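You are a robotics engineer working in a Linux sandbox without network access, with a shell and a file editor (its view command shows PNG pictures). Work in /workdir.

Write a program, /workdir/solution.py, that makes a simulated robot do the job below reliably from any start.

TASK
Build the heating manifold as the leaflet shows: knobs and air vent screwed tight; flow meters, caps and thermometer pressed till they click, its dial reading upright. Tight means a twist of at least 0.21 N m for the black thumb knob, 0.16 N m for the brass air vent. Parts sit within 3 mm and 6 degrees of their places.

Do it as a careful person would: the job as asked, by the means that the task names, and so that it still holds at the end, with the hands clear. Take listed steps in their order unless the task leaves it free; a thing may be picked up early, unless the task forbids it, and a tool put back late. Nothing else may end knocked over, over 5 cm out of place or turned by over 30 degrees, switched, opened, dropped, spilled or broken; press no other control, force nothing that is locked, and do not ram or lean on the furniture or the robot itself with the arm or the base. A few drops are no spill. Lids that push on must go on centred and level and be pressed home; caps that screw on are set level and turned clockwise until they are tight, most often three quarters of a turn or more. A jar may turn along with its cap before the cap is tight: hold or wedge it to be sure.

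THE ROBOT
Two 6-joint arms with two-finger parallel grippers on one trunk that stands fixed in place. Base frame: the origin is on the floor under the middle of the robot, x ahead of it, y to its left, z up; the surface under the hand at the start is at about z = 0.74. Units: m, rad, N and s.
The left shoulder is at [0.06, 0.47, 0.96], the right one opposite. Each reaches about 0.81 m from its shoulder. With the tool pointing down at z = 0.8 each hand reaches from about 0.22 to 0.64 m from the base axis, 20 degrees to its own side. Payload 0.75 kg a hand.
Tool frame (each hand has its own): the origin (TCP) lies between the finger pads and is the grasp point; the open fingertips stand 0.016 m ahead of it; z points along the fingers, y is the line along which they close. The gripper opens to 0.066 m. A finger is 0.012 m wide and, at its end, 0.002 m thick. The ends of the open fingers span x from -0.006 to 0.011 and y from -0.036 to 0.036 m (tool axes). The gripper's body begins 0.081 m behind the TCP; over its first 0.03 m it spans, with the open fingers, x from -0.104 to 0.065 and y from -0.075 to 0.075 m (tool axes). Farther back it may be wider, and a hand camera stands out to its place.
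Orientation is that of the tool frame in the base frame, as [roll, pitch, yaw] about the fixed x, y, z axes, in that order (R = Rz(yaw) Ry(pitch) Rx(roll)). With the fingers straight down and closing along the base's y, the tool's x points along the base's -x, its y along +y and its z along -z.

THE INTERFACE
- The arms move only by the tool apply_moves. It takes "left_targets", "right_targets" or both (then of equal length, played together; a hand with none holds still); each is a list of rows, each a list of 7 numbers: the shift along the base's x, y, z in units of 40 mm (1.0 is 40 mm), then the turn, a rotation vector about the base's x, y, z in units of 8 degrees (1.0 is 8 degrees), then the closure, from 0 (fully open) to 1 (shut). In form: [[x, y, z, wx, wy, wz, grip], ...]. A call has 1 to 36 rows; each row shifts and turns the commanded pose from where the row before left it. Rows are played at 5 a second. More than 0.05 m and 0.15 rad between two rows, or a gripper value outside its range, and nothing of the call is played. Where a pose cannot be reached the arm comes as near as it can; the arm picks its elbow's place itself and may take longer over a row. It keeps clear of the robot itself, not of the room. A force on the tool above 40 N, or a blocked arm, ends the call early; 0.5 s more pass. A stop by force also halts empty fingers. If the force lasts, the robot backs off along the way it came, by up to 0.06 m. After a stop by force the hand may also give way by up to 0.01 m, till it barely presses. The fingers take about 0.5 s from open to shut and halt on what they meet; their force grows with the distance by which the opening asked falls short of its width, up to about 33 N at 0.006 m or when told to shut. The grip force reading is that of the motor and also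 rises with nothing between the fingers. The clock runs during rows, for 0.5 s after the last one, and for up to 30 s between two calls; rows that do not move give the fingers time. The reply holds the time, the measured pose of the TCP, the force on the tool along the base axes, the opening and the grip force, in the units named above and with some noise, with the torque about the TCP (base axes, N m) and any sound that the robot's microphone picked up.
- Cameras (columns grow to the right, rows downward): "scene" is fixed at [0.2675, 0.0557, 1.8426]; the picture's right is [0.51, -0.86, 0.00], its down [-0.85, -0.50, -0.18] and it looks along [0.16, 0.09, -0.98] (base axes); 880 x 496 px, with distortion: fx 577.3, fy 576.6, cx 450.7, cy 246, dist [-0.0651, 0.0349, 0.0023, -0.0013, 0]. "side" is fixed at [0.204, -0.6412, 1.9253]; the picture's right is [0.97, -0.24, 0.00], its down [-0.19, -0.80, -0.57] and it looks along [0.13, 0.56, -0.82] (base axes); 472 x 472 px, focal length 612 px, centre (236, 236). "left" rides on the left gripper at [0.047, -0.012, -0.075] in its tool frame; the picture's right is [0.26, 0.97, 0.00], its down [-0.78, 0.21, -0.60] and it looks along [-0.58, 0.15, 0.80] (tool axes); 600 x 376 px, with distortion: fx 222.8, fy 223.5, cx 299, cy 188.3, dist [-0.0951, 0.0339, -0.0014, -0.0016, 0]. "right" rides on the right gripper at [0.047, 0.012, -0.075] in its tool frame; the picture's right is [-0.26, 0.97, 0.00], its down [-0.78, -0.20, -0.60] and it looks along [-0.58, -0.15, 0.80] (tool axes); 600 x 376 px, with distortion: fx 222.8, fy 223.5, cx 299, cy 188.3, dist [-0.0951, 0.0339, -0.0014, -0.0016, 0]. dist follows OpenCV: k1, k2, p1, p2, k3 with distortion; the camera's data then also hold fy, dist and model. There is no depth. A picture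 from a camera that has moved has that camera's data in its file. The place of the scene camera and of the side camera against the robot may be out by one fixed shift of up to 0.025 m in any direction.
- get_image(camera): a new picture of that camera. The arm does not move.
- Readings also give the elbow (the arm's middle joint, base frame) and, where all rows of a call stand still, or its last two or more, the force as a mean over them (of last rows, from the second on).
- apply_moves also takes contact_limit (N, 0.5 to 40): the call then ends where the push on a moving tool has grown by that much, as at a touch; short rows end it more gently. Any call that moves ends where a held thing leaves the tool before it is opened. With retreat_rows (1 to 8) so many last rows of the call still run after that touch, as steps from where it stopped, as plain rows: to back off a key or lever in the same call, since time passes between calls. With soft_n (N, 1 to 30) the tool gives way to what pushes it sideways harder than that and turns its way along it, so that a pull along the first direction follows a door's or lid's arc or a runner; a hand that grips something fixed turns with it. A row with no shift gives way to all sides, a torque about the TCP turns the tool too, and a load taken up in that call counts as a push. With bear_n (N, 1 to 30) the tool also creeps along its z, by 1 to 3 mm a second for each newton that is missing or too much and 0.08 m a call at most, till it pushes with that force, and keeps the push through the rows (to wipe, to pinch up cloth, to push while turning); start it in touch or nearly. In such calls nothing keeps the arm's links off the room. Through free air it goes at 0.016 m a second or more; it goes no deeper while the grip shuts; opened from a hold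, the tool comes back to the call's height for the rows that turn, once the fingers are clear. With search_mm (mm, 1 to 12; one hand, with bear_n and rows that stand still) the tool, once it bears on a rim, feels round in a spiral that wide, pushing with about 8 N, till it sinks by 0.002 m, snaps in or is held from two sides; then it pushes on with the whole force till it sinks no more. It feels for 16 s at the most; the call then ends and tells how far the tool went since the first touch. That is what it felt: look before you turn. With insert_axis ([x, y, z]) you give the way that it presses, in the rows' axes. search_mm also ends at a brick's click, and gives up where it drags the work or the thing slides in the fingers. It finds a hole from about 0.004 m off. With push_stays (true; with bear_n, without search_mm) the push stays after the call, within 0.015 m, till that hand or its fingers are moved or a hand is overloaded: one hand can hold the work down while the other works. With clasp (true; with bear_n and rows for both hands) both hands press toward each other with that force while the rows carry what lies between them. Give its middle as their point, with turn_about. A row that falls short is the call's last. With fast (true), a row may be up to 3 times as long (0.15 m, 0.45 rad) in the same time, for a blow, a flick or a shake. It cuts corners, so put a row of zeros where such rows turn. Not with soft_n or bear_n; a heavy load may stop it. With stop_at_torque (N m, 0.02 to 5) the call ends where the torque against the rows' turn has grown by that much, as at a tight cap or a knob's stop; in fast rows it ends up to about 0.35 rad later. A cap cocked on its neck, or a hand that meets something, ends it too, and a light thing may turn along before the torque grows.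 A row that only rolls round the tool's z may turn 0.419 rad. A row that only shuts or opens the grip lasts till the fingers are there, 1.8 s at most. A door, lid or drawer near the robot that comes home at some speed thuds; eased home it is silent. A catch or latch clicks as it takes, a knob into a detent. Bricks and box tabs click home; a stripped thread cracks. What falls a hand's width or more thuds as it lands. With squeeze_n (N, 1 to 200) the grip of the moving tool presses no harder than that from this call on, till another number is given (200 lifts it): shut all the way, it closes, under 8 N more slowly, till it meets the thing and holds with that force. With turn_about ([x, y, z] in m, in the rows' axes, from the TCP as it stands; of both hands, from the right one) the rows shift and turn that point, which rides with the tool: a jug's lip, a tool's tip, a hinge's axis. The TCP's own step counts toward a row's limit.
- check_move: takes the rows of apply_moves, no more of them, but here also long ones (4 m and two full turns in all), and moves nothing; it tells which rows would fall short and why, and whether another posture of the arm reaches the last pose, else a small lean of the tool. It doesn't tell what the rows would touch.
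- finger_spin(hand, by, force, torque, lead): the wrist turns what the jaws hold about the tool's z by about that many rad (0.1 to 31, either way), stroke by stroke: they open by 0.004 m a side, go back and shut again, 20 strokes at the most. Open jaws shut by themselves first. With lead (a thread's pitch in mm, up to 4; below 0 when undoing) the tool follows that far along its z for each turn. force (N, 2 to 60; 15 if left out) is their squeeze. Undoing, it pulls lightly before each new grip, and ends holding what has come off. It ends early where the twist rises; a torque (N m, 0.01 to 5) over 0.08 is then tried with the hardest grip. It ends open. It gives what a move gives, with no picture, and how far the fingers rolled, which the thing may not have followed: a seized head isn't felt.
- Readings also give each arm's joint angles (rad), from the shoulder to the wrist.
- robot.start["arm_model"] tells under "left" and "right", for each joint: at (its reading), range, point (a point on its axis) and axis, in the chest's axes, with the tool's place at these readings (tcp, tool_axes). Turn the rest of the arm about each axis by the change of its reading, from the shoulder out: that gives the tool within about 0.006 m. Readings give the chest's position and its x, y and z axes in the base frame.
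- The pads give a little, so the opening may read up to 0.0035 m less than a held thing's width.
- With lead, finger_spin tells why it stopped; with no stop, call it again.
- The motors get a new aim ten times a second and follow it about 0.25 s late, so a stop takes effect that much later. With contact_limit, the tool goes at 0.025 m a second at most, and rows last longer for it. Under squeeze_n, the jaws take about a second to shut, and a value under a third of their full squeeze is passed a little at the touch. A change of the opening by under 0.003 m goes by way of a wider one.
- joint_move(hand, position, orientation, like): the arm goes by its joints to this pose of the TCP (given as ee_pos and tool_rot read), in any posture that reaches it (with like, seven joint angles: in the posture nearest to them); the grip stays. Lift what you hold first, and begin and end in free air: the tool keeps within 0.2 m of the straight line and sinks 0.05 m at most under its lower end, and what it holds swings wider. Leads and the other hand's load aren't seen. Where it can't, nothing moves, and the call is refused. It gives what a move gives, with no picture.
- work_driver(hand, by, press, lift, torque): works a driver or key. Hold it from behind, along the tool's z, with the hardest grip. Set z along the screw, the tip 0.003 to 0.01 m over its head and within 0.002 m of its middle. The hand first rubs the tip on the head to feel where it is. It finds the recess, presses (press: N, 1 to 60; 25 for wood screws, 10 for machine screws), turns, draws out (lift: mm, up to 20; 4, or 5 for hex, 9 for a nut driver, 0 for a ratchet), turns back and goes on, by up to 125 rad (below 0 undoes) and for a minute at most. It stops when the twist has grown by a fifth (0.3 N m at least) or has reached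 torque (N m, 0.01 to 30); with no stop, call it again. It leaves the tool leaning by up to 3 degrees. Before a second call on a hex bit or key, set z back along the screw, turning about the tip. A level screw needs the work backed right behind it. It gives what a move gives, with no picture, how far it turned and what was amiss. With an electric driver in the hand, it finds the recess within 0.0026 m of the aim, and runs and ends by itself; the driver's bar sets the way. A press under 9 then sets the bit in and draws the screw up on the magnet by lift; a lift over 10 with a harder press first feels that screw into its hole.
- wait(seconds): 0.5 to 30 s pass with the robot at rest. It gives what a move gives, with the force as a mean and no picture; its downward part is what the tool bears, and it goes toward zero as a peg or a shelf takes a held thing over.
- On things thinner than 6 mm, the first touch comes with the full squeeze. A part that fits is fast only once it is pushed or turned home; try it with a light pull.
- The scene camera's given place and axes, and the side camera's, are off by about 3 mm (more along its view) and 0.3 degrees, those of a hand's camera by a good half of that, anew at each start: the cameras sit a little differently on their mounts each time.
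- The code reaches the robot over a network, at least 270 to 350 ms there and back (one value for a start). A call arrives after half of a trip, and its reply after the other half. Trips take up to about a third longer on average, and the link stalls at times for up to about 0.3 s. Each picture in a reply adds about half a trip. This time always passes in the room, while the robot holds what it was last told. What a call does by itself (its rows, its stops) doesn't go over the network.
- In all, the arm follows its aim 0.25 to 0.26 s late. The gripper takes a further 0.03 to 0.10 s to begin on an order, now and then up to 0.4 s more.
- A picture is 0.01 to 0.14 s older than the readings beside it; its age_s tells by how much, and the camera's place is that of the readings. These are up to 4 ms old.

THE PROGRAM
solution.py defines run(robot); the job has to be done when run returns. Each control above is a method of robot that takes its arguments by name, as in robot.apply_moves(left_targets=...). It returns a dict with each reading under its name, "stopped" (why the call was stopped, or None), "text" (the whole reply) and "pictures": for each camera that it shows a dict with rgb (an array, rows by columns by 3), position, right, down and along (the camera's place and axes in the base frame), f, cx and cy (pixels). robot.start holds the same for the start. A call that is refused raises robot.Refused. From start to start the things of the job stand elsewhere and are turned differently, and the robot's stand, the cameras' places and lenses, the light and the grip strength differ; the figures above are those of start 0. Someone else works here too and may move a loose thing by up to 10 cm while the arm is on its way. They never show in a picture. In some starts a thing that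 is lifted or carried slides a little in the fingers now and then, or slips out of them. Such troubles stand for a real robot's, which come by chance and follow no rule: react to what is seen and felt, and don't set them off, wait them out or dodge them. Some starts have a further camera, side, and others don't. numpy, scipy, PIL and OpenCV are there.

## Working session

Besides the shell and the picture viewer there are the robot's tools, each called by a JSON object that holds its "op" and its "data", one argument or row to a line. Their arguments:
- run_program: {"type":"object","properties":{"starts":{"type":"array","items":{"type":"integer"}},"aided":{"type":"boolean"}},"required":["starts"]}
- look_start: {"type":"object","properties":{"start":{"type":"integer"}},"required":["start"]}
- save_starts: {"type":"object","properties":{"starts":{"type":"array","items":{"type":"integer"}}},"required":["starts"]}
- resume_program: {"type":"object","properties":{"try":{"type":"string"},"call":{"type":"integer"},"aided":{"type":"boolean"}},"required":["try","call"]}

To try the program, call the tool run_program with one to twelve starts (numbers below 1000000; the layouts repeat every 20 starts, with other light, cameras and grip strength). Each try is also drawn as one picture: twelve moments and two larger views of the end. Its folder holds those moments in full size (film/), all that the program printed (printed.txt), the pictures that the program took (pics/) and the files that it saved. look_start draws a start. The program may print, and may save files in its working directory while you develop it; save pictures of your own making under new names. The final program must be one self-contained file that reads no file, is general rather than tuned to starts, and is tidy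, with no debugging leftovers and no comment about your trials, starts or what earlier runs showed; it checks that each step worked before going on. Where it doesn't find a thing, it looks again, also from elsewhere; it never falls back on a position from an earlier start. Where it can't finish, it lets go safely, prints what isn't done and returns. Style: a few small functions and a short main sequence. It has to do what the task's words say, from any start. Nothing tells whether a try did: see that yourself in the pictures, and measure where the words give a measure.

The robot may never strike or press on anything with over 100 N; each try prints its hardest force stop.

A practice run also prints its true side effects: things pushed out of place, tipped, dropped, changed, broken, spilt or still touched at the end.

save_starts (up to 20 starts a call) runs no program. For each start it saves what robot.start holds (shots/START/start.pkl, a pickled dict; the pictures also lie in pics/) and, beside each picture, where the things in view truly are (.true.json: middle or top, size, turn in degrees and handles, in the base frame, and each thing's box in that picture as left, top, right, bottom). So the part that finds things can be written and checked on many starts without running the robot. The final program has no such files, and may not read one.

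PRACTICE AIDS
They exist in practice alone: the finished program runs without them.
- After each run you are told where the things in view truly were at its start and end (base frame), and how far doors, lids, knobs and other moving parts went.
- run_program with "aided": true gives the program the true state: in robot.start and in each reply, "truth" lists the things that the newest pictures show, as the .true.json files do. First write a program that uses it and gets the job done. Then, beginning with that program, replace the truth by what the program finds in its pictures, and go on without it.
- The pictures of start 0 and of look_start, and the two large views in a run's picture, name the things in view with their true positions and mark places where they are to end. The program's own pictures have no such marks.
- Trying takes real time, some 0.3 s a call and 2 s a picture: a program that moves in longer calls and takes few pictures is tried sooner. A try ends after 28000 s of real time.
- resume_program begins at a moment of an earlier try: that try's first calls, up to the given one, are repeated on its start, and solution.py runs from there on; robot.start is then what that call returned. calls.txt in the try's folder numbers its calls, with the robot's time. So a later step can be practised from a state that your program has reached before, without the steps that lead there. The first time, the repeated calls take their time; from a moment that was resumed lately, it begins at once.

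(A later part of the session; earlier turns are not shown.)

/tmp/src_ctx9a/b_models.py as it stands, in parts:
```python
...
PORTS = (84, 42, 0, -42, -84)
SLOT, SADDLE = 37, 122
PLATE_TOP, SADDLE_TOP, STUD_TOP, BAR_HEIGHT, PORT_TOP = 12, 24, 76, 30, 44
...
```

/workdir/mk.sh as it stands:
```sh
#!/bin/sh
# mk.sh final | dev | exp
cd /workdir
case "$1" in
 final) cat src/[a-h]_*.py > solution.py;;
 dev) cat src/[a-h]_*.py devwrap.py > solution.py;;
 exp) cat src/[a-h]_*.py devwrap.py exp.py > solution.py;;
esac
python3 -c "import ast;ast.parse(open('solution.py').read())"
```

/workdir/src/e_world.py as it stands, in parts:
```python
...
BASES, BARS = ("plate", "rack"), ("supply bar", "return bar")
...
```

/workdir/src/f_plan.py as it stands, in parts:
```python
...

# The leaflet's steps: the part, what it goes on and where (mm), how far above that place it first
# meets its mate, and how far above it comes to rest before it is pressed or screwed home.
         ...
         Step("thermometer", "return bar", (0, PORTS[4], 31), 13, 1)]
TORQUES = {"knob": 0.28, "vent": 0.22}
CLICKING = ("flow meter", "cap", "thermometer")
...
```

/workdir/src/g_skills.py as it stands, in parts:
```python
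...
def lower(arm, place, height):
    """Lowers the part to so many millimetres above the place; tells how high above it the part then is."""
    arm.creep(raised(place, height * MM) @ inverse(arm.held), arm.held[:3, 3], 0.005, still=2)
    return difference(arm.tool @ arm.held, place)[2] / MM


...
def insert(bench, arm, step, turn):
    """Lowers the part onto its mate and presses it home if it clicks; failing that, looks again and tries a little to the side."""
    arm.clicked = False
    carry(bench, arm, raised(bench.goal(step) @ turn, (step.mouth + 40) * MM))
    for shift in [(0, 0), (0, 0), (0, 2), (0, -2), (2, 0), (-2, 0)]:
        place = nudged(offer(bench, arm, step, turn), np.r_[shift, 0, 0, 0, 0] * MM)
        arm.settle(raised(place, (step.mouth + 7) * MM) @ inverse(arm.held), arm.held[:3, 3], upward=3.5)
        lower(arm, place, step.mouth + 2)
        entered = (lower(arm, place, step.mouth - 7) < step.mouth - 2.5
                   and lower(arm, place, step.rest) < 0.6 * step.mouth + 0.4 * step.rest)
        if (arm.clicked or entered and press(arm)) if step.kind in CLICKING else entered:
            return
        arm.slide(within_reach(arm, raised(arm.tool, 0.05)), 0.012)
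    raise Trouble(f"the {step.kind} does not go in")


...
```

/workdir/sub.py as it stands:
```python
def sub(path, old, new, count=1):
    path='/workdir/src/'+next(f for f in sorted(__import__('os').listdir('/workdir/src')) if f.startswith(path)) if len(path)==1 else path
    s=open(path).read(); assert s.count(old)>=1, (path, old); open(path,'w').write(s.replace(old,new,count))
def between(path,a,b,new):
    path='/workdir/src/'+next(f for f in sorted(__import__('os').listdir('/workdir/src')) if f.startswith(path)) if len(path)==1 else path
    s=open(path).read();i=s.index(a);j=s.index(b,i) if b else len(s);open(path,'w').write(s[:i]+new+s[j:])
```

```bash
cd /workdir && python3 - <<'E'
exec(open('sub.py').read())
between('f',"# The leaflet's steps",'TORQUES =','''# The leaflet's steps: the part, what it goes on and where (mm), and three heights above that place: where the
# part first meets its mate, where it has surely entered, and where it rests before it is pressed or screwed home.
Step = collections.namedtuple("Step", "kind base seat mouth within rest")
STEPS = [*(Step(kind, "plate", (x, 0, SADDLE_TOP), 12, 3.5, -2) for kind, x in zip(BARS, (SLOT, -SLOT))),
         *(Step("bridge", "plate", (0, y, 47), 22, 12.5, -1) for y in (SADDLE, -SADDLE)),
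         *(Step("knob", "plate", (0, y, 62), 14, 10, 4) for y in (SADDLE, -SADDLE)),
         Step("vent", "supply bar", (0, PORTS[4], 32), 12, 8.5, 3),
         *(Step("flow meter", "supply bar", (0, y, 31), 13, 8, 1) for y in PORTS[3::-1]),
         *(Step("insert", "return bar", (0, y, 31), 13, 9, 3) for y in PORTS[3::-1]),
         *(Step("cap", "return bar", (0, y, 30.5), 30, 18, 1) for y in PORTS[3::-1]),
         Step("thermometer", "return bar", (0, PORTS[4], 31), 13, 8, 1)]
''')
sub('g','''        entered = (lower(arm, place, step.mouth - 7) < step.mouth - 2.5
                   and lower(arm, place, step.rest) < 0.6 * step.mouth + 0.4 * step.rest)
''','''        entered = lower(arm, place, step.mouth - 7) < step.mouth - 2.5 and lower(arm, place, step.rest) < step.within
''')
E
sh mk.sh exp
```

```text
(no output)
```

{"op": "run_program", "data": {
  "starts": [1022,1026,202,203,204,206,212,214,215,216],
  "aided": true
}}

```text
start 1022: the program ran to its end; ended at 1210 s after 493 calls; force stops 0; side effects: none; picture: runs/029_start1022/film.png
truly, at the start (base frame, m): red-banded supply bar middle [0.322, 0.026, 0.762], turned -91.0 degrees; blue-banded return bar middle [0.242, 0.049, 0.762], turned -94.0 degrees; clamp bridge middle [0.249, -0.18, 0.747], turned 10.0 degrees; clamp bridge middle [0.605, -0.311, 0.747], turned -111.0 degrees; brass valve insert middle [0.253, 0.228, 0.754], turned -71.0 degrees; brass valve insert middle [0.208, 0.268, 0.754], turned 51.0 degrees; brass valve insert middle [0.391, -0.019, 0.754], turned -132.0 degrees; brass valve insert middle [0.605, 0.33, 0.754], turned -6.0 degrees; black thumb knob middle [0.422, -0.164, 0.749], turned -26.0 degrees; black thumb knob middle [0.588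, -0.142, 0.749], turned 99.0 degrees; flow meter middle [0.437, 0.39, 0.769], turned -171.0 degrees; blue valve cap middle [0.611, 0.008, 0.757], turned 142.0 degrees; flow meter middle [0.351, 0.194, 0.769], turned -91.0 degrees; blue valve cap middle [0.48, -0.261, 0.757], turned -117.0 degrees; flow meter middle [0.408, 0.217, 0.769], turned -159.0 degrees; blue valve cap middle [0.632, 0.159, 0.757], turned 14.0 degrees
truly, at the end (base frame, m): red-banded supply bar middle [0.322, 0.026, 0.762], turned -91.0 degrees; blue-banded return bar middle [0.242, 0.049, 0.762], turned -94.0 degrees; clamp bridge middle [0.249, -0.18, 0.747], turned 10.0 degrees; clamp bridge middle [0.605, -0.311, 0.747], turned -111.0 degrees; brass valve insert middle [0.253, 0.228, 0.754], turned -71.0 degrees; brass valve insert middle [0.208, 0.268, 0.754], turned 51.0 degrees; brass valve insert middle [0.586, -0.164, 0.754], turned -27.0 degrees; brass valve insert middle [0.605, 0.33, 0.754], turned -6.0 degrees; black thumb knob middle [0.341, -0.187, 0.749], turned 61.0 degrees; black thumb knob middle [0.398, -0.15, 0.752], turned 116.0 degrees; flow meter middle [0.437, 0.39, 0.769], turned -171.0 degrees; blue valve cap middle [0.611, 0.008, 0.757], turned 142.0 degrees; flow meter middle [0.351, 0.194, 0.769], turned -91.0 degrees; blue valve cap middle [0.48, -0.261, 0.757], turned -117.0 degrees; flow meter middle [0.408, 0.217, 0.769], turned -159.0 degrees; blue valve cap middle [0.632, 0.159, 0.757], turned 14.0 degrees
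/workdir/runs/029_start1022
37 [] 20
166 [('knob', 89, np.float64(0.64)), ('knob', 89, np.float64(0.61)), ('insert', 82, np.float64(0.59)), ('thermometer', 73, np.float64(0.34))] 20
228 [('knob', 90, np.float64(0.65)), ('knob', 176, np.float64(0.64)), ('insert', 86, np.float64(0.62)), ('thermometer', 72, np.float64(0.4))] 20
331 [('knob', 90, np.float64(0.62)), ('knob', 90, np.float64(0.6)), ('thermometer', 71, np.float64(0.39))] 20
415 [('knob', 90, np.float64(0.66)), ('knob', 90, np.float64(0.59)), ('thermometer', 73, np.float64(0.41))] 20
493 [('thermometer', 72, np.float64(0.41))] 20
calls 493 clock 1210 real 1580 cpu 142 rss 240

start 1026: the program ran to its end; ended at 1589 s after 603 calls; force stops 0; side effects: none; picture: runs/029_start1026/film.png
truly, at the start (base frame, m): red-banded supply bar middle [0.344, 0.049, 0.762], turned -86.0 degrees; blue-banded return bar middle [0.26, 0.065, 0.762], turned -90.0 degrees; clamp bridge middle [0.516, -0.218, 0.747], turned -94.0 degrees; clamp bridge middle [0.335, -0.191, 0.747], turned -97.0 degrees; brass valve insert middle [0.205, 0.057, 0.754], turned -101.0 degrees; brass valve insert middle [0.623, 0.253, 0.754], turned -47.0 degrees; brass valve insert middle [0.309, 0.501, 0.754], turned -20.0 degrees; brass valve insert middle [0.523, 0.213, 0.754], turned 58.0 degrees; black thumb knob middle [0.366, -0.134, 0.749], turned 6.0 degrees; black thumb knob middle [0.357, -0.303, 0.749], turned -147.0 degrees; flow meter middle [0.247, 0.421, 0.769], turned -38.0 degrees; blue valve cap middle [0.598, 0.027, 0.757], turned 145.0 degrees; flow meter middle [0.37, 0.22, 0.769], turned -107.0 degrees; blue valve cap middle [0.308, -0.139, 0.757], turned 33.0 degrees; flow meter middle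 [0.45, 0.419, 0.769], turned 36.0 degrees; blue valve cap middle [0.595, -0.1, 0.757], turned -137.0 degrees
truly, at the end (base frame, m): red-banded supply bar middle [0.344, 0.049, 0.762], turned -86.0 degrees; blue-banded return bar middle [0.26, 0.065, 0.762], turned -90.0 degrees; clamp bridge middle [0.556, -0.316, 0.749], turned 180.0 degrees; clamp bridge middle [0.335, -0.191, 0.747], turned -97.0 degrees; brass valve insert middle [0.205, 0.057, 0.754], turned -101.0 degrees; brass valve insert middle [0.623, 0.253, 0.754], turned -47.0 degrees; brass valve insert middle [0.521, 0.406, 0.754], turned -83.0 degrees; brass valve insert middle [0.523, 0.213, 0.754], turned 58.0 degrees; black thumb knob middle [0.374, -0.256, 0.752], turned 115.0 degrees; black thumb knob middle [0.298, -0.269, 0.754], turned -60.0 degrees; flow meter middle [0.247, 0.421, 0.769], turned -38.0 degrees; blue valve cap middle [0.598, 0.027, 0.757], turned 145.0 degrees; flow meter middle [0.37, 0.22, 0.769], turned -107.0 degrees; blue valve cap middle [0.308, -0.139, 0.757], turned 33.0 degrees; flow meter middle [0.45, 0.419, 0.769], turned 36.0 degrees; blue valve cap middle [0.595, -0.1, 0.757], turned -137.0 degrees
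/workdir/runs/029_start1026
37 [] 20
183 [('thermometer', 62, np.float64(0.71)), ('knob', 89, np.float64(0.64)), ('insert', 72, np.float64(0.64)), ('knob', 87, np.float64(0.63)), ('bridge', 179, np.float64(0.84))] 20
275 [('bridge', 179, np.float64(0.91)), ('knob', 178, np.float64(0.67)), ('insert', 71, np.float64(0.65)), ('knob', 90, np.float64(0.64)), ('thermometer', 179, np.float64(0.58))] 20
411 [('thermometer', 179, np.float64(0.57)), ('knob', 178, np.float64(0.4)), ('knob', 39, np.float64(0.38))] 20
500 [('knob', 90, np.float64(0.61)), ('thermometer', 179, np.float64(0.59))] 20
568 [('thermometer', 179, np.float64(0.6)), ('knob', 90, np.float64(0.58))] 20
calls 603 clock 1589 real 1907 cpu 133 rss 271

start 202: the program ran to its end; ended at 2501 s after 1189 calls; force stops 0; side effects: none; picture: runs/029_start202/film.png
truly, at the start (base frame, m): red-banded supply bar middle [0.322, 0.026, 0.762], turned -91.0 degrees; blue-banded return bar middle [0.242, 0.049, 0.762], turned -94.0 degrees; clamp bridge middle [0.249, -0.18, 0.747], turned 10.0 degrees; clamp bridge middle [0.605, -0.311, 0.747], turned -111.0 degrees; brass valve insert middle [0.253, 0.228, 0.754], turned -71.0 degrees; brass valve insert middle [0.208, 0.268, 0.754], turned 51.0 degrees; brass valve insert middle [0.391, -0.019, 0.754], turned -132.0 degrees; brass valve insert middle [0.605, 0.33, 0.754], turned -6.0 degrees; black thumb knob middle [0.422, -0.164, 0.749], turned -26.0 degrees; black thumb knob middle [0.588, -0.142, 0.749], turned 99.0 degrees; flow meter middle [0.437, 0.39, 0.769], turned -171.0 degrees; blue valve cap middle [0.611, 0.008, 0.757], turned 142.0 degrees; flow meter middle [0.351, 0.194, 0.769], turned -91.0 degrees; blue valve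 cap middle [0.48, -0.261, 0.757], turned -117.0 degrees; flow meter middle [0.408, 0.217, 0.769], turned -159.0 degrees; blue valve cap middle [0.632, 0.159, 0.757], turned 14.0 degrees
truly, at the end (base frame, m): red-banded supply bar middle [0.506, 0.049, 0.786], turned -90.0 degrees; blue-banded return bar middle [0.432, 0.05, 0.786], turned -90.0 degrees; clamp bridge middle [0.476, -0.072, 0.794], turned 90.0 degrees; clamp bridge middle [0.476, 0.172, 0.794], turned 90.0 degrees; brass valve insert middle [0.439, 0.092, 0.809], turned -24.0 degrees; brass valve insert middle [0.439, 0.05, 0.809], turned 165.0 degrees; brass valve insert middle [0.439, 0.134, 0.809], turned -133.0 degrees; brass valve insert middle [0.439, 0.008, 0.809], turned -45.0 degrees; black thumb knob middle [0.476, 0.172, 0.811], turned 16.0 degrees; black thumb knob middle [0.476, -0.072, 0.811], turned 52.0 degrees; flow meter middle [0.513, 0.133, 0.824], turned 146.0 degrees; blue valve cap middle [0.439, 0.05, 0.812], turned -88.0 degrees; flow meter middle [0.513, 0.091, 0.824], turned -110.0 degrees; blue valve cap middle [0.439, 0.008, 0.812], turned -68.0 degrees; flow meter middle [0.513, 0.049, 0.824], turned 161.0 degrees; blue valve cap middle [0.439, 0.092, 0.812], turned -18.0 degrees
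/workdir/runs/029_start202
Step 1, supply bar: the supply bar is not where it was
The manifold is built.
calls 1189 clock 2500 real 3455 cpu 98 rss 291

start 203: the program ran to its end; ended at 2669 s after 1302 calls; force stops 0; side effects: none; picture: runs/029_start203/film.png
truly, at the start (base frame, m): red-banded supply bar middle [0.394, 0.005, 0.762], turned -82.0 degrees; blue-banded return bar middle [0.306, 0.05, 0.762], turned -90.0 degrees; clamp bridge middle [0.276, -0.23, 0.747], turned -30.0 degrees; clamp bridge middle [0.52, -0.241, 0.747], turned 97.0 degrees; brass valve insert middle [0.405, 0.402, 0.754], turned 64.0 degrees; brass valve insert middle [0.332, 0.383, 0.754], turned -138.0 degrees; brass valve insert middle [0.374, 0.172, 0.754], turned 180.0 degrees; brass valve insert middle [0.475, 0.452, 0.754], turned 6.0 degrees; black thumb knob middle [0.445, -0.176, 0.749], turned -81.0 degrees; black thumb knob middle [0.384, -0.259, 0.749], turned 173.0 degrees; flow meter middle [0.38, 0.409, 0.75], turned -14.0 degrees; blue valve cap middle [0.626, -0.181, 0.757], turned -179.0 degrees; flow meter middle [0.532, 0.43, 0.769], turned -173.0 degrees; blue valve cap middle [0.577, -0.142, 0.757], turned 128.0 degrees; flow meter middle [0.643, 0.345, 0.769], turned 153.0 degrees; blue valve cap middle [0.524, -0.159, 0.757], turned -115.0 degrees
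truly, at the end (base frame, m): red-banded supply bar middle [0.556, 0.05, 0.786], turned -90.0 degrees; blue-banded return bar middle [0.482, 0.05, 0.786], turned -90.0 degrees; clamp bridge middle [0.526, 0.172, 0.794], turned 90.0 degrees; clamp bridge middle [0.526, -0.073, 0.794], turned 90.0 degrees; brass valve insert middle [0.489, 0.092, 0.809], turned -18.0 degrees; brass valve insert middle [0.489, 0.134, 0.809], turned -159.0 degrees; brass valve insert middle [0.489, 0.008, 0.809], turned 103.0 degrees; brass valve insert middle [0.489, 0.05, 0.809], turned -75.0 degrees; black thumb knob middle [0.526, 0.172, 0.811], turned -84.0 degrees; black thumb knob middle [0.526, -0.072, 0.811], turned 175.0 degrees; flow meter middle [0.563, 0.134, 0.824], turned -13.0 degrees; blue valve cap middle [0.489, 0.008, 0.812], turned -151.0 degrees; flow meter middle [0.563, 0.008, 0.824], turned 19.0 degrees; blue valve cap middle [0.489, 0.134, 0.812], turned 96.0 degrees; flow meter middle [0.563, 0.05, 0.824], turned 79.0 degrees; blue valve cap middle [0.489, 0.092, 0.812], turned -174.0 degrees
/workdir/runs/029_start203
The manifold is built.
calls 1302 clock 2668 real 3907 cpu 98 rss 331

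start 204: the program ran to its end; ended at 2433 s after 1130 calls; force stops 0; side effects: none; picture: runs/029_start204/film.png
truly, at the start (base frame, m): red-banded supply bar middle [0.314, 0.036, 0.762], turned -90.0 degrees; blue-banded return bar middle [0.246, 0.059, 0.762], turned 91.0 degrees; clamp bridge middle [0.367, -0.154, 0.747], turned 66.0 degrees; clamp bridge middle [0.327, -0.27, 0.747], turned -173.0 degrees; brass valve insert middle [0.59, 0.295, 0.754], turned 33.0 degrees; brass valve insert middle [0.451, 0.457, 0.754], turned -77.0 degrees; brass valve insert middle [0.39, 0.063, 0.754], turned -169.0 degrees; brass valve insert middle [0.585, 0.1, 0.754], turned 66.0 degrees; black thumb knob middle [0.422, -0.269, 0.749], turned -29.0 degrees; black thumb knob middle [0.493, -0.192, 0.749], turned 75.0 degrees; flow meter middle [0.469, 0.378, 0.769], turned 153.0 degrees; blue valve cap middle [0.267, -0.266, 0.757], turned 56.0 degrees; flow meter middle [0.424, 0.409, 0.769], turned 80.0 degrees; blue valve cap middle [0.236, -0.143, 0.757], turned -24.0 degrees; flow meter middle [0.613, 0.427, 0.769], turned 150.0 degrees; blue valve cap middle [0.605, 0.049, 0.757], turned 1.0 degrees
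truly, at the end (base frame, m): red-banded supply bar middle [0.506, 0.05, 0.786], turned -90.0 degrees; blue-banded return bar middle [0.432, 0.05, 0.786], turned -90.0 degrees; clamp bridge middle [0.476, -0.072, 0.794], turned -89.0 degrees; clamp bridge middle [0.476, 0.171, 0.794], turned -91.0 degrees; brass valve insert middle [0.439, 0.092, 0.809], turned -17.0 degrees; brass valve insert middle [0.439, 0.05, 0.809], turned -127.0 degrees; brass valve insert middle [0.439, 0.134, 0.809], turned 180.0 degrees; brass valve insert middle [0.439, 0.008, 0.809], turned -163.0 degrees; black thumb knob middle [0.476, -0.072, 0.811], turned -70.0 degrees; black thumb knob middle [0.476, 0.172, 0.811], turned 79.0 degrees; flow meter middle [0.513, 0.092, 0.824], turned 152.0 degrees; blue valve cap middle [0.439, 0.134, 0.812], turned -74.0 degrees; flow meter middle [0.513, 0.134, 0.824], turned 58.0 degrees; blue valve cap middle [0.439, 0.092, 0.812], turned -154.0 degrees; flow meter middle [0.513, 0.05, 0.824], turned 100.0 degrees; blue valve cap middle [0.439, 0.008, 0.812], turned -70.0 degrees
/workdir/runs/029_start204
Step 2, return bar: the return bar is not where it was
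The manifold is built.
calls 1130 clock 2433 real 3338 cpu 91 rss 277

start 206: the program ran to its end; ended at 649 s after 214 calls; force stops 3, the hardest at 40 N; side effects: none; picture: runs/029_start206/film.png
truly, at the start (base frame, m): red-banded supply bar middle [0.344, 0.049, 0.762], turned -86.0 degrees; blue-banded return bar middle [0.26, 0.065, 0.762], turned -90.0 degrees; clamp bridge middle [0.516, -0.218, 0.747], turned -94.0 degrees; clamp bridge middle [0.335, -0.191, 0.747], turned -97.0 degrees; brass valve insert middle [0.205, 0.057, 0.754], turned -101.0 degrees; brass valve insert middle [0.623, 0.253, 0.754], turned -47.0 degrees; brass valve insert middle [0.309, 0.501, 0.754], turned -20.0 degrees; brass valve insert middle [0.523, 0.213, 0.754], turned 58.0 degrees; black thumb knob middle [0.366, -0.134, 0.749], turned 6.0 degrees; black thumb knob middle [0.357, -0.303, 0.749], turned -147.0 degrees; flow meter middle [0.248, 0.421, 0.769], turned -38.0 degrees; blue valve cap middle [0.598, 0.027, 0.757], turned 145.0 degrees; flow meter middle [0.37, 0.22, 0.769], turned -107.0 degrees; blue valve cap middle [0.308, -0.139, 0.757], turned 33.0 degrees; flow meter middle [0.45, 0.419, 0.769], turned 36.0 degrees; blue valve cap middle [0.595, -0.101, 0.757], turned -137.0 degrees
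truly, at the end (base frame, m): red-banded supply bar middle [0.452, 0.124, 0.786], turned -69.0 degrees; blue-banded return bar middle [0.26, 0.065, 0.762], turned -90.0 degrees; clamp bridge middle [0.516, -0.218, 0.747], turned -94.0 degrees; clamp bridge middle [0.335, -0.191, 0.747], turned -97.0 degrees; brass valve insert middle [0.205, 0.057, 0.754], turned -101.0 degrees; brass valve insert middle [0.623, 0.253, 0.754], turned -47.0 degrees; brass valve insert middle [0.309, 0.501, 0.754], turned -20.0 degrees; brass valve insert middle [0.523, 0.213, 0.754], turned 58.0 degrees; black thumb knob middle [0.366, -0.134, 0.749], turned 6.0 degrees; black thumb knob middle [0.357, -0.303, 0.749], turned -147.0 degrees; flow meter middle [0.248, 0.421, 0.769], turned -38.0 degrees; blue valve cap middle [0.656, 0.059, 0.754], turned 180.0 degrees; flow meter middle [0.329, 0.206, 0.75], turned -69.0 degrees; blue valve cap middle [0.308, -0.139, 0.757], turned 33.0 degrees; flow meter middle [0.45, 0.419, 0.769], turned 36.0 degrees; blue valve cap middle [0.625, -0.121, 0.757], turned -132.0 degrees
/workdir/runs/029_start206
Step 1, supply bar: stopped in row 16 (left hand): the held thing left the tool; the commanded pose is now the measured one
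Step 1, supply bar: stopped in row 14 (left hand): the force on the tool passed its limit at 40 N (the readings are from after the stop); the commanded pose is now the measured one
Step 1, supply bar: no supply bar in sight
Step 1, supply bar: no supply bar in sight
Step 1, supply bar: no supply bar in sight
Not done: supply bar, return bar, bridge, bridge, knob, knob, vent, flow meter, flow meter, flow meter, flow meter, insert, insert, insert, insert, cap, cap, cap, cap, thermometer
calls 214 clock 649 real 889 cpu 110 rss 267

start 212: the program ran to its end; ended at 2799 s after 1294 calls; force stops 0; side effects: none; picture: runs/029_start212/film.png
truly, at the start (base frame, m): red-banded supply bar middle [0.347, 0.052, 0.762], turned -92.0 degrees; blue-banded return bar middle [0.233, 0.048, 0.762], turned -89.0 degrees; clamp bridge middle [0.552, -0.211, 0.747], turned -24.0 degrees; clamp bridge middle [0.344, -0.261, 0.747], turned 86.0 degrees; brass valve insert middle [0.451, 0.426, 0.754], turned 92.0 degrees; brass valve insert middle [0.406, 0.377, 0.754], turned 180.0 degrees; brass valve insert middle [0.594, 0.111, 0.754], turned -68.0 degrees; brass valve insert middle [0.228, 0.337, 0.754], turned 157.0 degrees; black thumb knob middle [0.311, -0.149, 0.749], turned 30.0 degrees; black thumb knob middle [0.391, -0.187, 0.749], turned -103.0 degrees; flow meter middle [0.614, 0.258, 0.769], turned -68.0 degrees; blue valve cap middle [0.239, -0.223, 0.757], turned -19.0 degrees; flow meter middle [0.336, 0.433, 0.769], turned 118.0 degrees; blue valve cap middle [0.245, -0.142, 0.757], turned 52.0 degrees; flow meter middle [0.223, 0.219, 0.769], turned 48.0 degrees; blue valve cap middle [0.226, -0.277, 0.757], turned 168.0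 degrees
truly, at the end (base frame, m): red-banded supply bar middle [0.506, 0.05, 0.786], turned -90.0 degrees; blue-banded return bar middle [0.432, 0.05, 0.786], turned -90.0 degrees; clamp bridge middle [0.476, -0.072, 0.794], turned -89.0 degrees; clamp bridge middle [0.476, 0.172, 0.794], turned -90.0 degrees; brass valve insert middle [0.439, 0.008, 0.809], turned 2.0 degrees; brass valve insert middle [0.439, 0.05, 0.809], turned -177.0 degrees; brass valve insert middle [0.439, 0.134, 0.809], turned -98.0 degrees; brass valve insert middle [0.439, 0.093, 0.809], turned 77.0 degrees; black thumb knob middle [0.476, 0.172, 0.811], turned 43.0 degrees; black thumb knob middle [0.476, -0.072, 0.811], turned -117.0 degrees; flow meter middle [0.513, 0.008, 0.824], turned -118.0 degrees; blue valve cap middle [0.439, 0.092, 0.812], turned -142.0 degrees; flow meter middle [0.513, 0.05, 0.824], turned -22.0 degrees; blue valve cap middle [0.439, 0.05, 0.812], turned -58.0 degrees; flow meter middle [0.513, 0.092, 0.824], turned 138.0 degrees; blue valve cap middle [0.439, 0.134, 0.812], turned 76.0 degrees
/workdir/runs/029_start212
Step 4, bridge: the bridge does not sit in its place
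Step 13, insert: the insert does not go in
Step 13, insert: the insert does not sit in its place
The manifold is built.
calls 1294 clock 2799 real 3783 cpu 118 rss 332

start 214: the program ran to its end; ended at 1106 s after 412 calls; force stops 0; side effects: none; picture: runs/029_start214/film.png
truly, at the start (base frame, m): red-banded supply bar middle [0.385, 0.1, 0.762], turned -90.0 degrees; blue-banded return bar middle [0.273, 0.099, 0.762], turned -102.0 degrees; clamp bridge middle [0.626, -0.259, 0.747], turned -76.0 degrees; clamp bridge middle [0.32, -0.105, 0.747], turned 63.0 degrees; brass valve insert middle [0.377, 0.526, 0.754], turned -73.0 degrees; brass valve insert middle [0.395, 0.461, 0.754], turned -162.0 degrees; brass valve insert middle [0.632, 0.325, 0.754], turned -36.0 degrees; brass valve insert middle [0.553, 0.503, 0.754], turned 167.0 degrees; black thumb knob middle [0.364, -0.193, 0.749], turned -175.0 degrees; black thumb knob middle [0.289, -0.28, 0.749], turned -88.0 degrees; flow meter middle [0.268, 0.326, 0.769], turned -120.0 degrees; blue valve cap middle [0.43, -0.146, 0.757], turned -161.0 degrees; flow meter middle [0.484, 0.266, 0.769], turned 39.0 degrees; blue valve cap middle [0.643, -0.048, 0.757], turned 77.0 degrees; flow meter middle [0.436, 0.202, 0.769], turned 152.0 degrees; blue valve cap middle [0.721, -0.187, 0.757], turned 53.0 degrees
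truly, at the end (base frame, m): red-banded supply bar middle [0.556, 0.101, 0.786], turned -90.0 degrees; blue-banded return bar middle [0.482, 0.1, 0.786], turned -90.0 degrees; clamp bridge middle [0.526, -0.022, 0.795], turned -91.0 degrees; clamp bridge middle [0.525, 0.223, 0.794], turned 90.0 degrees; brass valve insert middle [0.377, 0.526, 0.754], turned -73.0 degrees; brass valve insert middle [0.395, 0.461, 0.754], turned -162.0 degrees; brass valve insert middle [0.632, 0.325, 0.754], turned -36.0 degrees; brass valve insert middle [0.553, 0.503, 0.754], turned 167.0 degrees; black thumb knob middle [0.526, 0.222, 0.811], turned -98.0 degrees; black thumb knob middle [0.289, -0.28, 0.749], turned -88.0 degrees; flow meter middle [0.268, 0.326, 0.769], turned -120.0 degrees; blue valve cap middle [0.43, -0.146, 0.757], turned -161.0 degrees; flow meter middle [0.484, 0.266, 0.769], turned 39.0 degrees; blue valve cap middle [0.643, -0.048, 0.757], turned 77.0 degrees; flow meter middle [0.436, 0.202, 0.769], turned 152.0 degrees; blue valve cap middle [0.721, -0.187, 0.757], turned 53.0 degrees
/workdir/runs/029_start214
Step 6, knob: no knob in sight
Step 6, knob: no knob in sight
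Step 6, knob: no knob in sight
Step 6, knob: no knob in sight
Step 6, knob: no knob in sight
Not done: knob, vent, flow meter, flow meter, flow meter, flow meter, insert, insert, insert, insert, cap, cap, cap, cap, thermometer
calls 412 clock 1105 real 1361 cpu 98 rss 309

start 215: the program ran to its end; ended at 3116 s after 1474 calls; force stops 1, the hardest at 40 N; side effects: none; picture: runs/029_start215/film.png
truly, at the start (base frame, m): red-banded supply bar middle [0.376, 0.012, 0.762], turned -89.0 degrees; blue-banded return bar middle [0.306, 0.1, 0.762], turned -90.0 degrees; clamp bridge middle [0.288, -0.189, 0.747], turned 13.0 degrees; clamp bridge middle [0.461, -0.122, 0.747], turned -4.0 degrees; brass valve insert middle [0.601, 0.466, 0.754], turned 90.0 degrees; brass valve insert middle [0.283, 0.449, 0.754], turned -93.0 degrees; brass valve insert middle [0.503, 0.492, 0.754], turned -55.0 degrees; brass valve insert middle [0.636, 0.315, 0.754], turned 161.0 degrees; black thumb knob middle [0.554, -0.25, 0.749], turned 63.0 degrees; black thumb knob middle [0.511, -0.157, 0.749], turned 19.0 degrees; flow meter middle [0.552, 0.444, 0.769], turned -27.0 degrees; blue valve cap middle [0.641, 0.062, 0.757], turned -70.0 degrees; flow meter middle [0.721, 0.367, 0.769], turned 42.0 degrees; blue valve cap middle [0.513, -0.095, 0.757], turned -82.0 degrees; flow meter middle [0.35, 0.482, 0.769], turned -143.0 degrees; blue valve cap middle [0.311, -0.078, 0.757], turned -120.0 degrees
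truly, at the end (base frame, m): red-banded supply bar middle [0.556, 0.1, 0.786], turned -90.0 degrees; blue-banded return bar middle [0.481, 0.101, 0.786], turned -90.0 degrees; clamp bridge middle [0.526, -0.023, 0.794], turned 90.0 degrees; clamp bridge middle [0.526, 0.222, 0.794], turned -89.0 degrees; brass valve insert middle [0.488, 0.059, 0.809], turned 49.0 degrees; brass valve insert middle [0.489, 0.143, 0.809], turned -144.0 degrees; brass valve insert middle [0.489, 0.101, 0.809], turned -96.0 degrees; brass valve insert middle [0.489, 0.185, 0.809], turned 141.0 degrees; black thumb knob middle [0.526, 0.222, 0.811], turned 19.0 degrees; black thumb knob middle [0.526, -0.022, 0.811], turned -54.0 degrees; flow meter middle [0.563, 0.1, 0.824], turned -87.0 degrees; blue valve cap middle [0.489, 0.101, 0.812], turned 171.0 degrees; flow meter middle [0.563, 0.058, 0.824], turned 3.0 degrees; blue valve cap middle [0.489, 0.143, 0.812], turned -56.0 degrees; flow meter middle [0.563, 0.142, 0.824], turned 128.0 degrees; blue valve cap middle [0.489, 0.059, 0.812], turned -99.0 degrees
/workdir/runs/029_start215
Step 1, supply bar: the supply bar is not where it was
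Step 3, bridge: the bridge does not sit in its place
Step 3, bridge: stopped in row 6 (left hand): the force on the tool passed its limit at 40 N (the readings are from after the stop); the commanded pose is now the measured one
The manifold is built.
calls 1474 clock 3116 real 4226 cpu 153 rss 320

start 216: the program ran to its end; ended at 2594 s after 1156 calls; force stops 0; side effects: none; picture: runs/029_start216/film.png
truly, at the start (base frame, m): red-banded supply bar middle [0.337, 0.029, 0.762], turned -91.0 degrees; blue-banded return bar middle [0.246, 0.067, 0.762], turned -87.0 degrees; clamp bridge middle [0.367, -0.292, 0.747], turned -77.0 degrees; clamp bridge middle [0.268, -0.156, 0.747], turned 94.0 degrees; brass valve insert middle [0.333, 0.199, 0.754], turned -171.0 degrees; brass valve insert middle [0.203, 0.248, 0.754], turned 74.0 degrees; brass valve insert middle [0.568, 0.301, 0.749], turned 87.0 degrees; brass valve insert middle [0.393, 0.396, 0.754], turned -29.0 degrees; black thumb knob middle [0.688, -0.205, 0.749], turned 57.0 degrees; black thumb knob middle [0.359, -0.162, 0.749], turned -178.0 degrees; flow meter middle [0.323, 0.461, 0.769], turned 94.0 degrees; blue valve cap middle [0.596, -0.186, 0.757], turned 56.0 degrees; flow meter middle [0.597, 0.362, 0.75], turned -71.0 degrees; blue valve cap middle [0.329, -0.225, 0.757], turned 17.0 degrees; flow meter middle [0.27, 0.469, 0.769], turned -57.0 degrees; blue valve cap middle [0.42, -0.169, 0.757], turned 108.0 degrees
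truly, at the end (base frame, m): red-banded supply bar middle [0.506, 0.049, 0.786], turned -90.0 degrees; blue-banded return bar middle [0.432, 0.049, 0.786], turned -90.0 degrees; clamp bridge middle [0.476, 0.172, 0.794], turned 90.0 degrees; clamp bridge middle [0.476, -0.072, 0.794], turned -90.0 degrees; brass valve insert middle [0.439, 0.007, 0.809], turned -131.0 degrees; brass valve insert middle [0.456, 0.153, 0.809], turned 162.0 degrees; brass valve insert middle [0.439, 0.049, 0.809], turned -108.0 degrees; black thumb knob middle [0.476, -0.072, 0.811], turned 2.0 degrees; black thumb knob middle [0.476, 0.172, 0.811], turned 68.0 degrees; flow meter middle [0.513, 0.049, 0.824], turned 165.0 degrees; blue valve cap middle [0.439, 0.007, 0.812], turned 78.0 degrees; flow meter middle [0.513, 0.133, 0.824], turned 158.0 degrees; blue valve cap middle [0.439, 0.091, 0.812], turned 179.0 degrees; flow meter middle [0.513, 0.091, 0.824], turned -17.0 degrees; blue valve cap middle [0.439, 0.133, 0.812], turned 28.0 degrees; flow meter middle [0.513, 0.007, 0.824], turned 159.0 degrees
/workdir/runs/029_start216
Step 7, vent: stopped in row 7 (left hand): the held thing left the tool; the commanded pose is now the measured one
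The manifold is built.
calls 1156 clock 2594 real 3526 cpu 118 rss 320
```

```bash
cd /workdir && wc -l src/*.py && ls runs | tail -15
```

```text
  195 src/a_geometry.py
   79 src/b_models.py
  197 src/c_vision.py
  270 src/d_arm.py
  207 src/e_world.py
  309 src/f_plan.py
  363 src/g_skills.py
   89 src/h_main.py
 1709 total
028_start186
028_start192
028_start194
028_start195
028_start196
029_start1022
029_start1026
029_start202
029_start203
029_start204
029_start206
029_start212
029_start214
029_start215
029_start216
```

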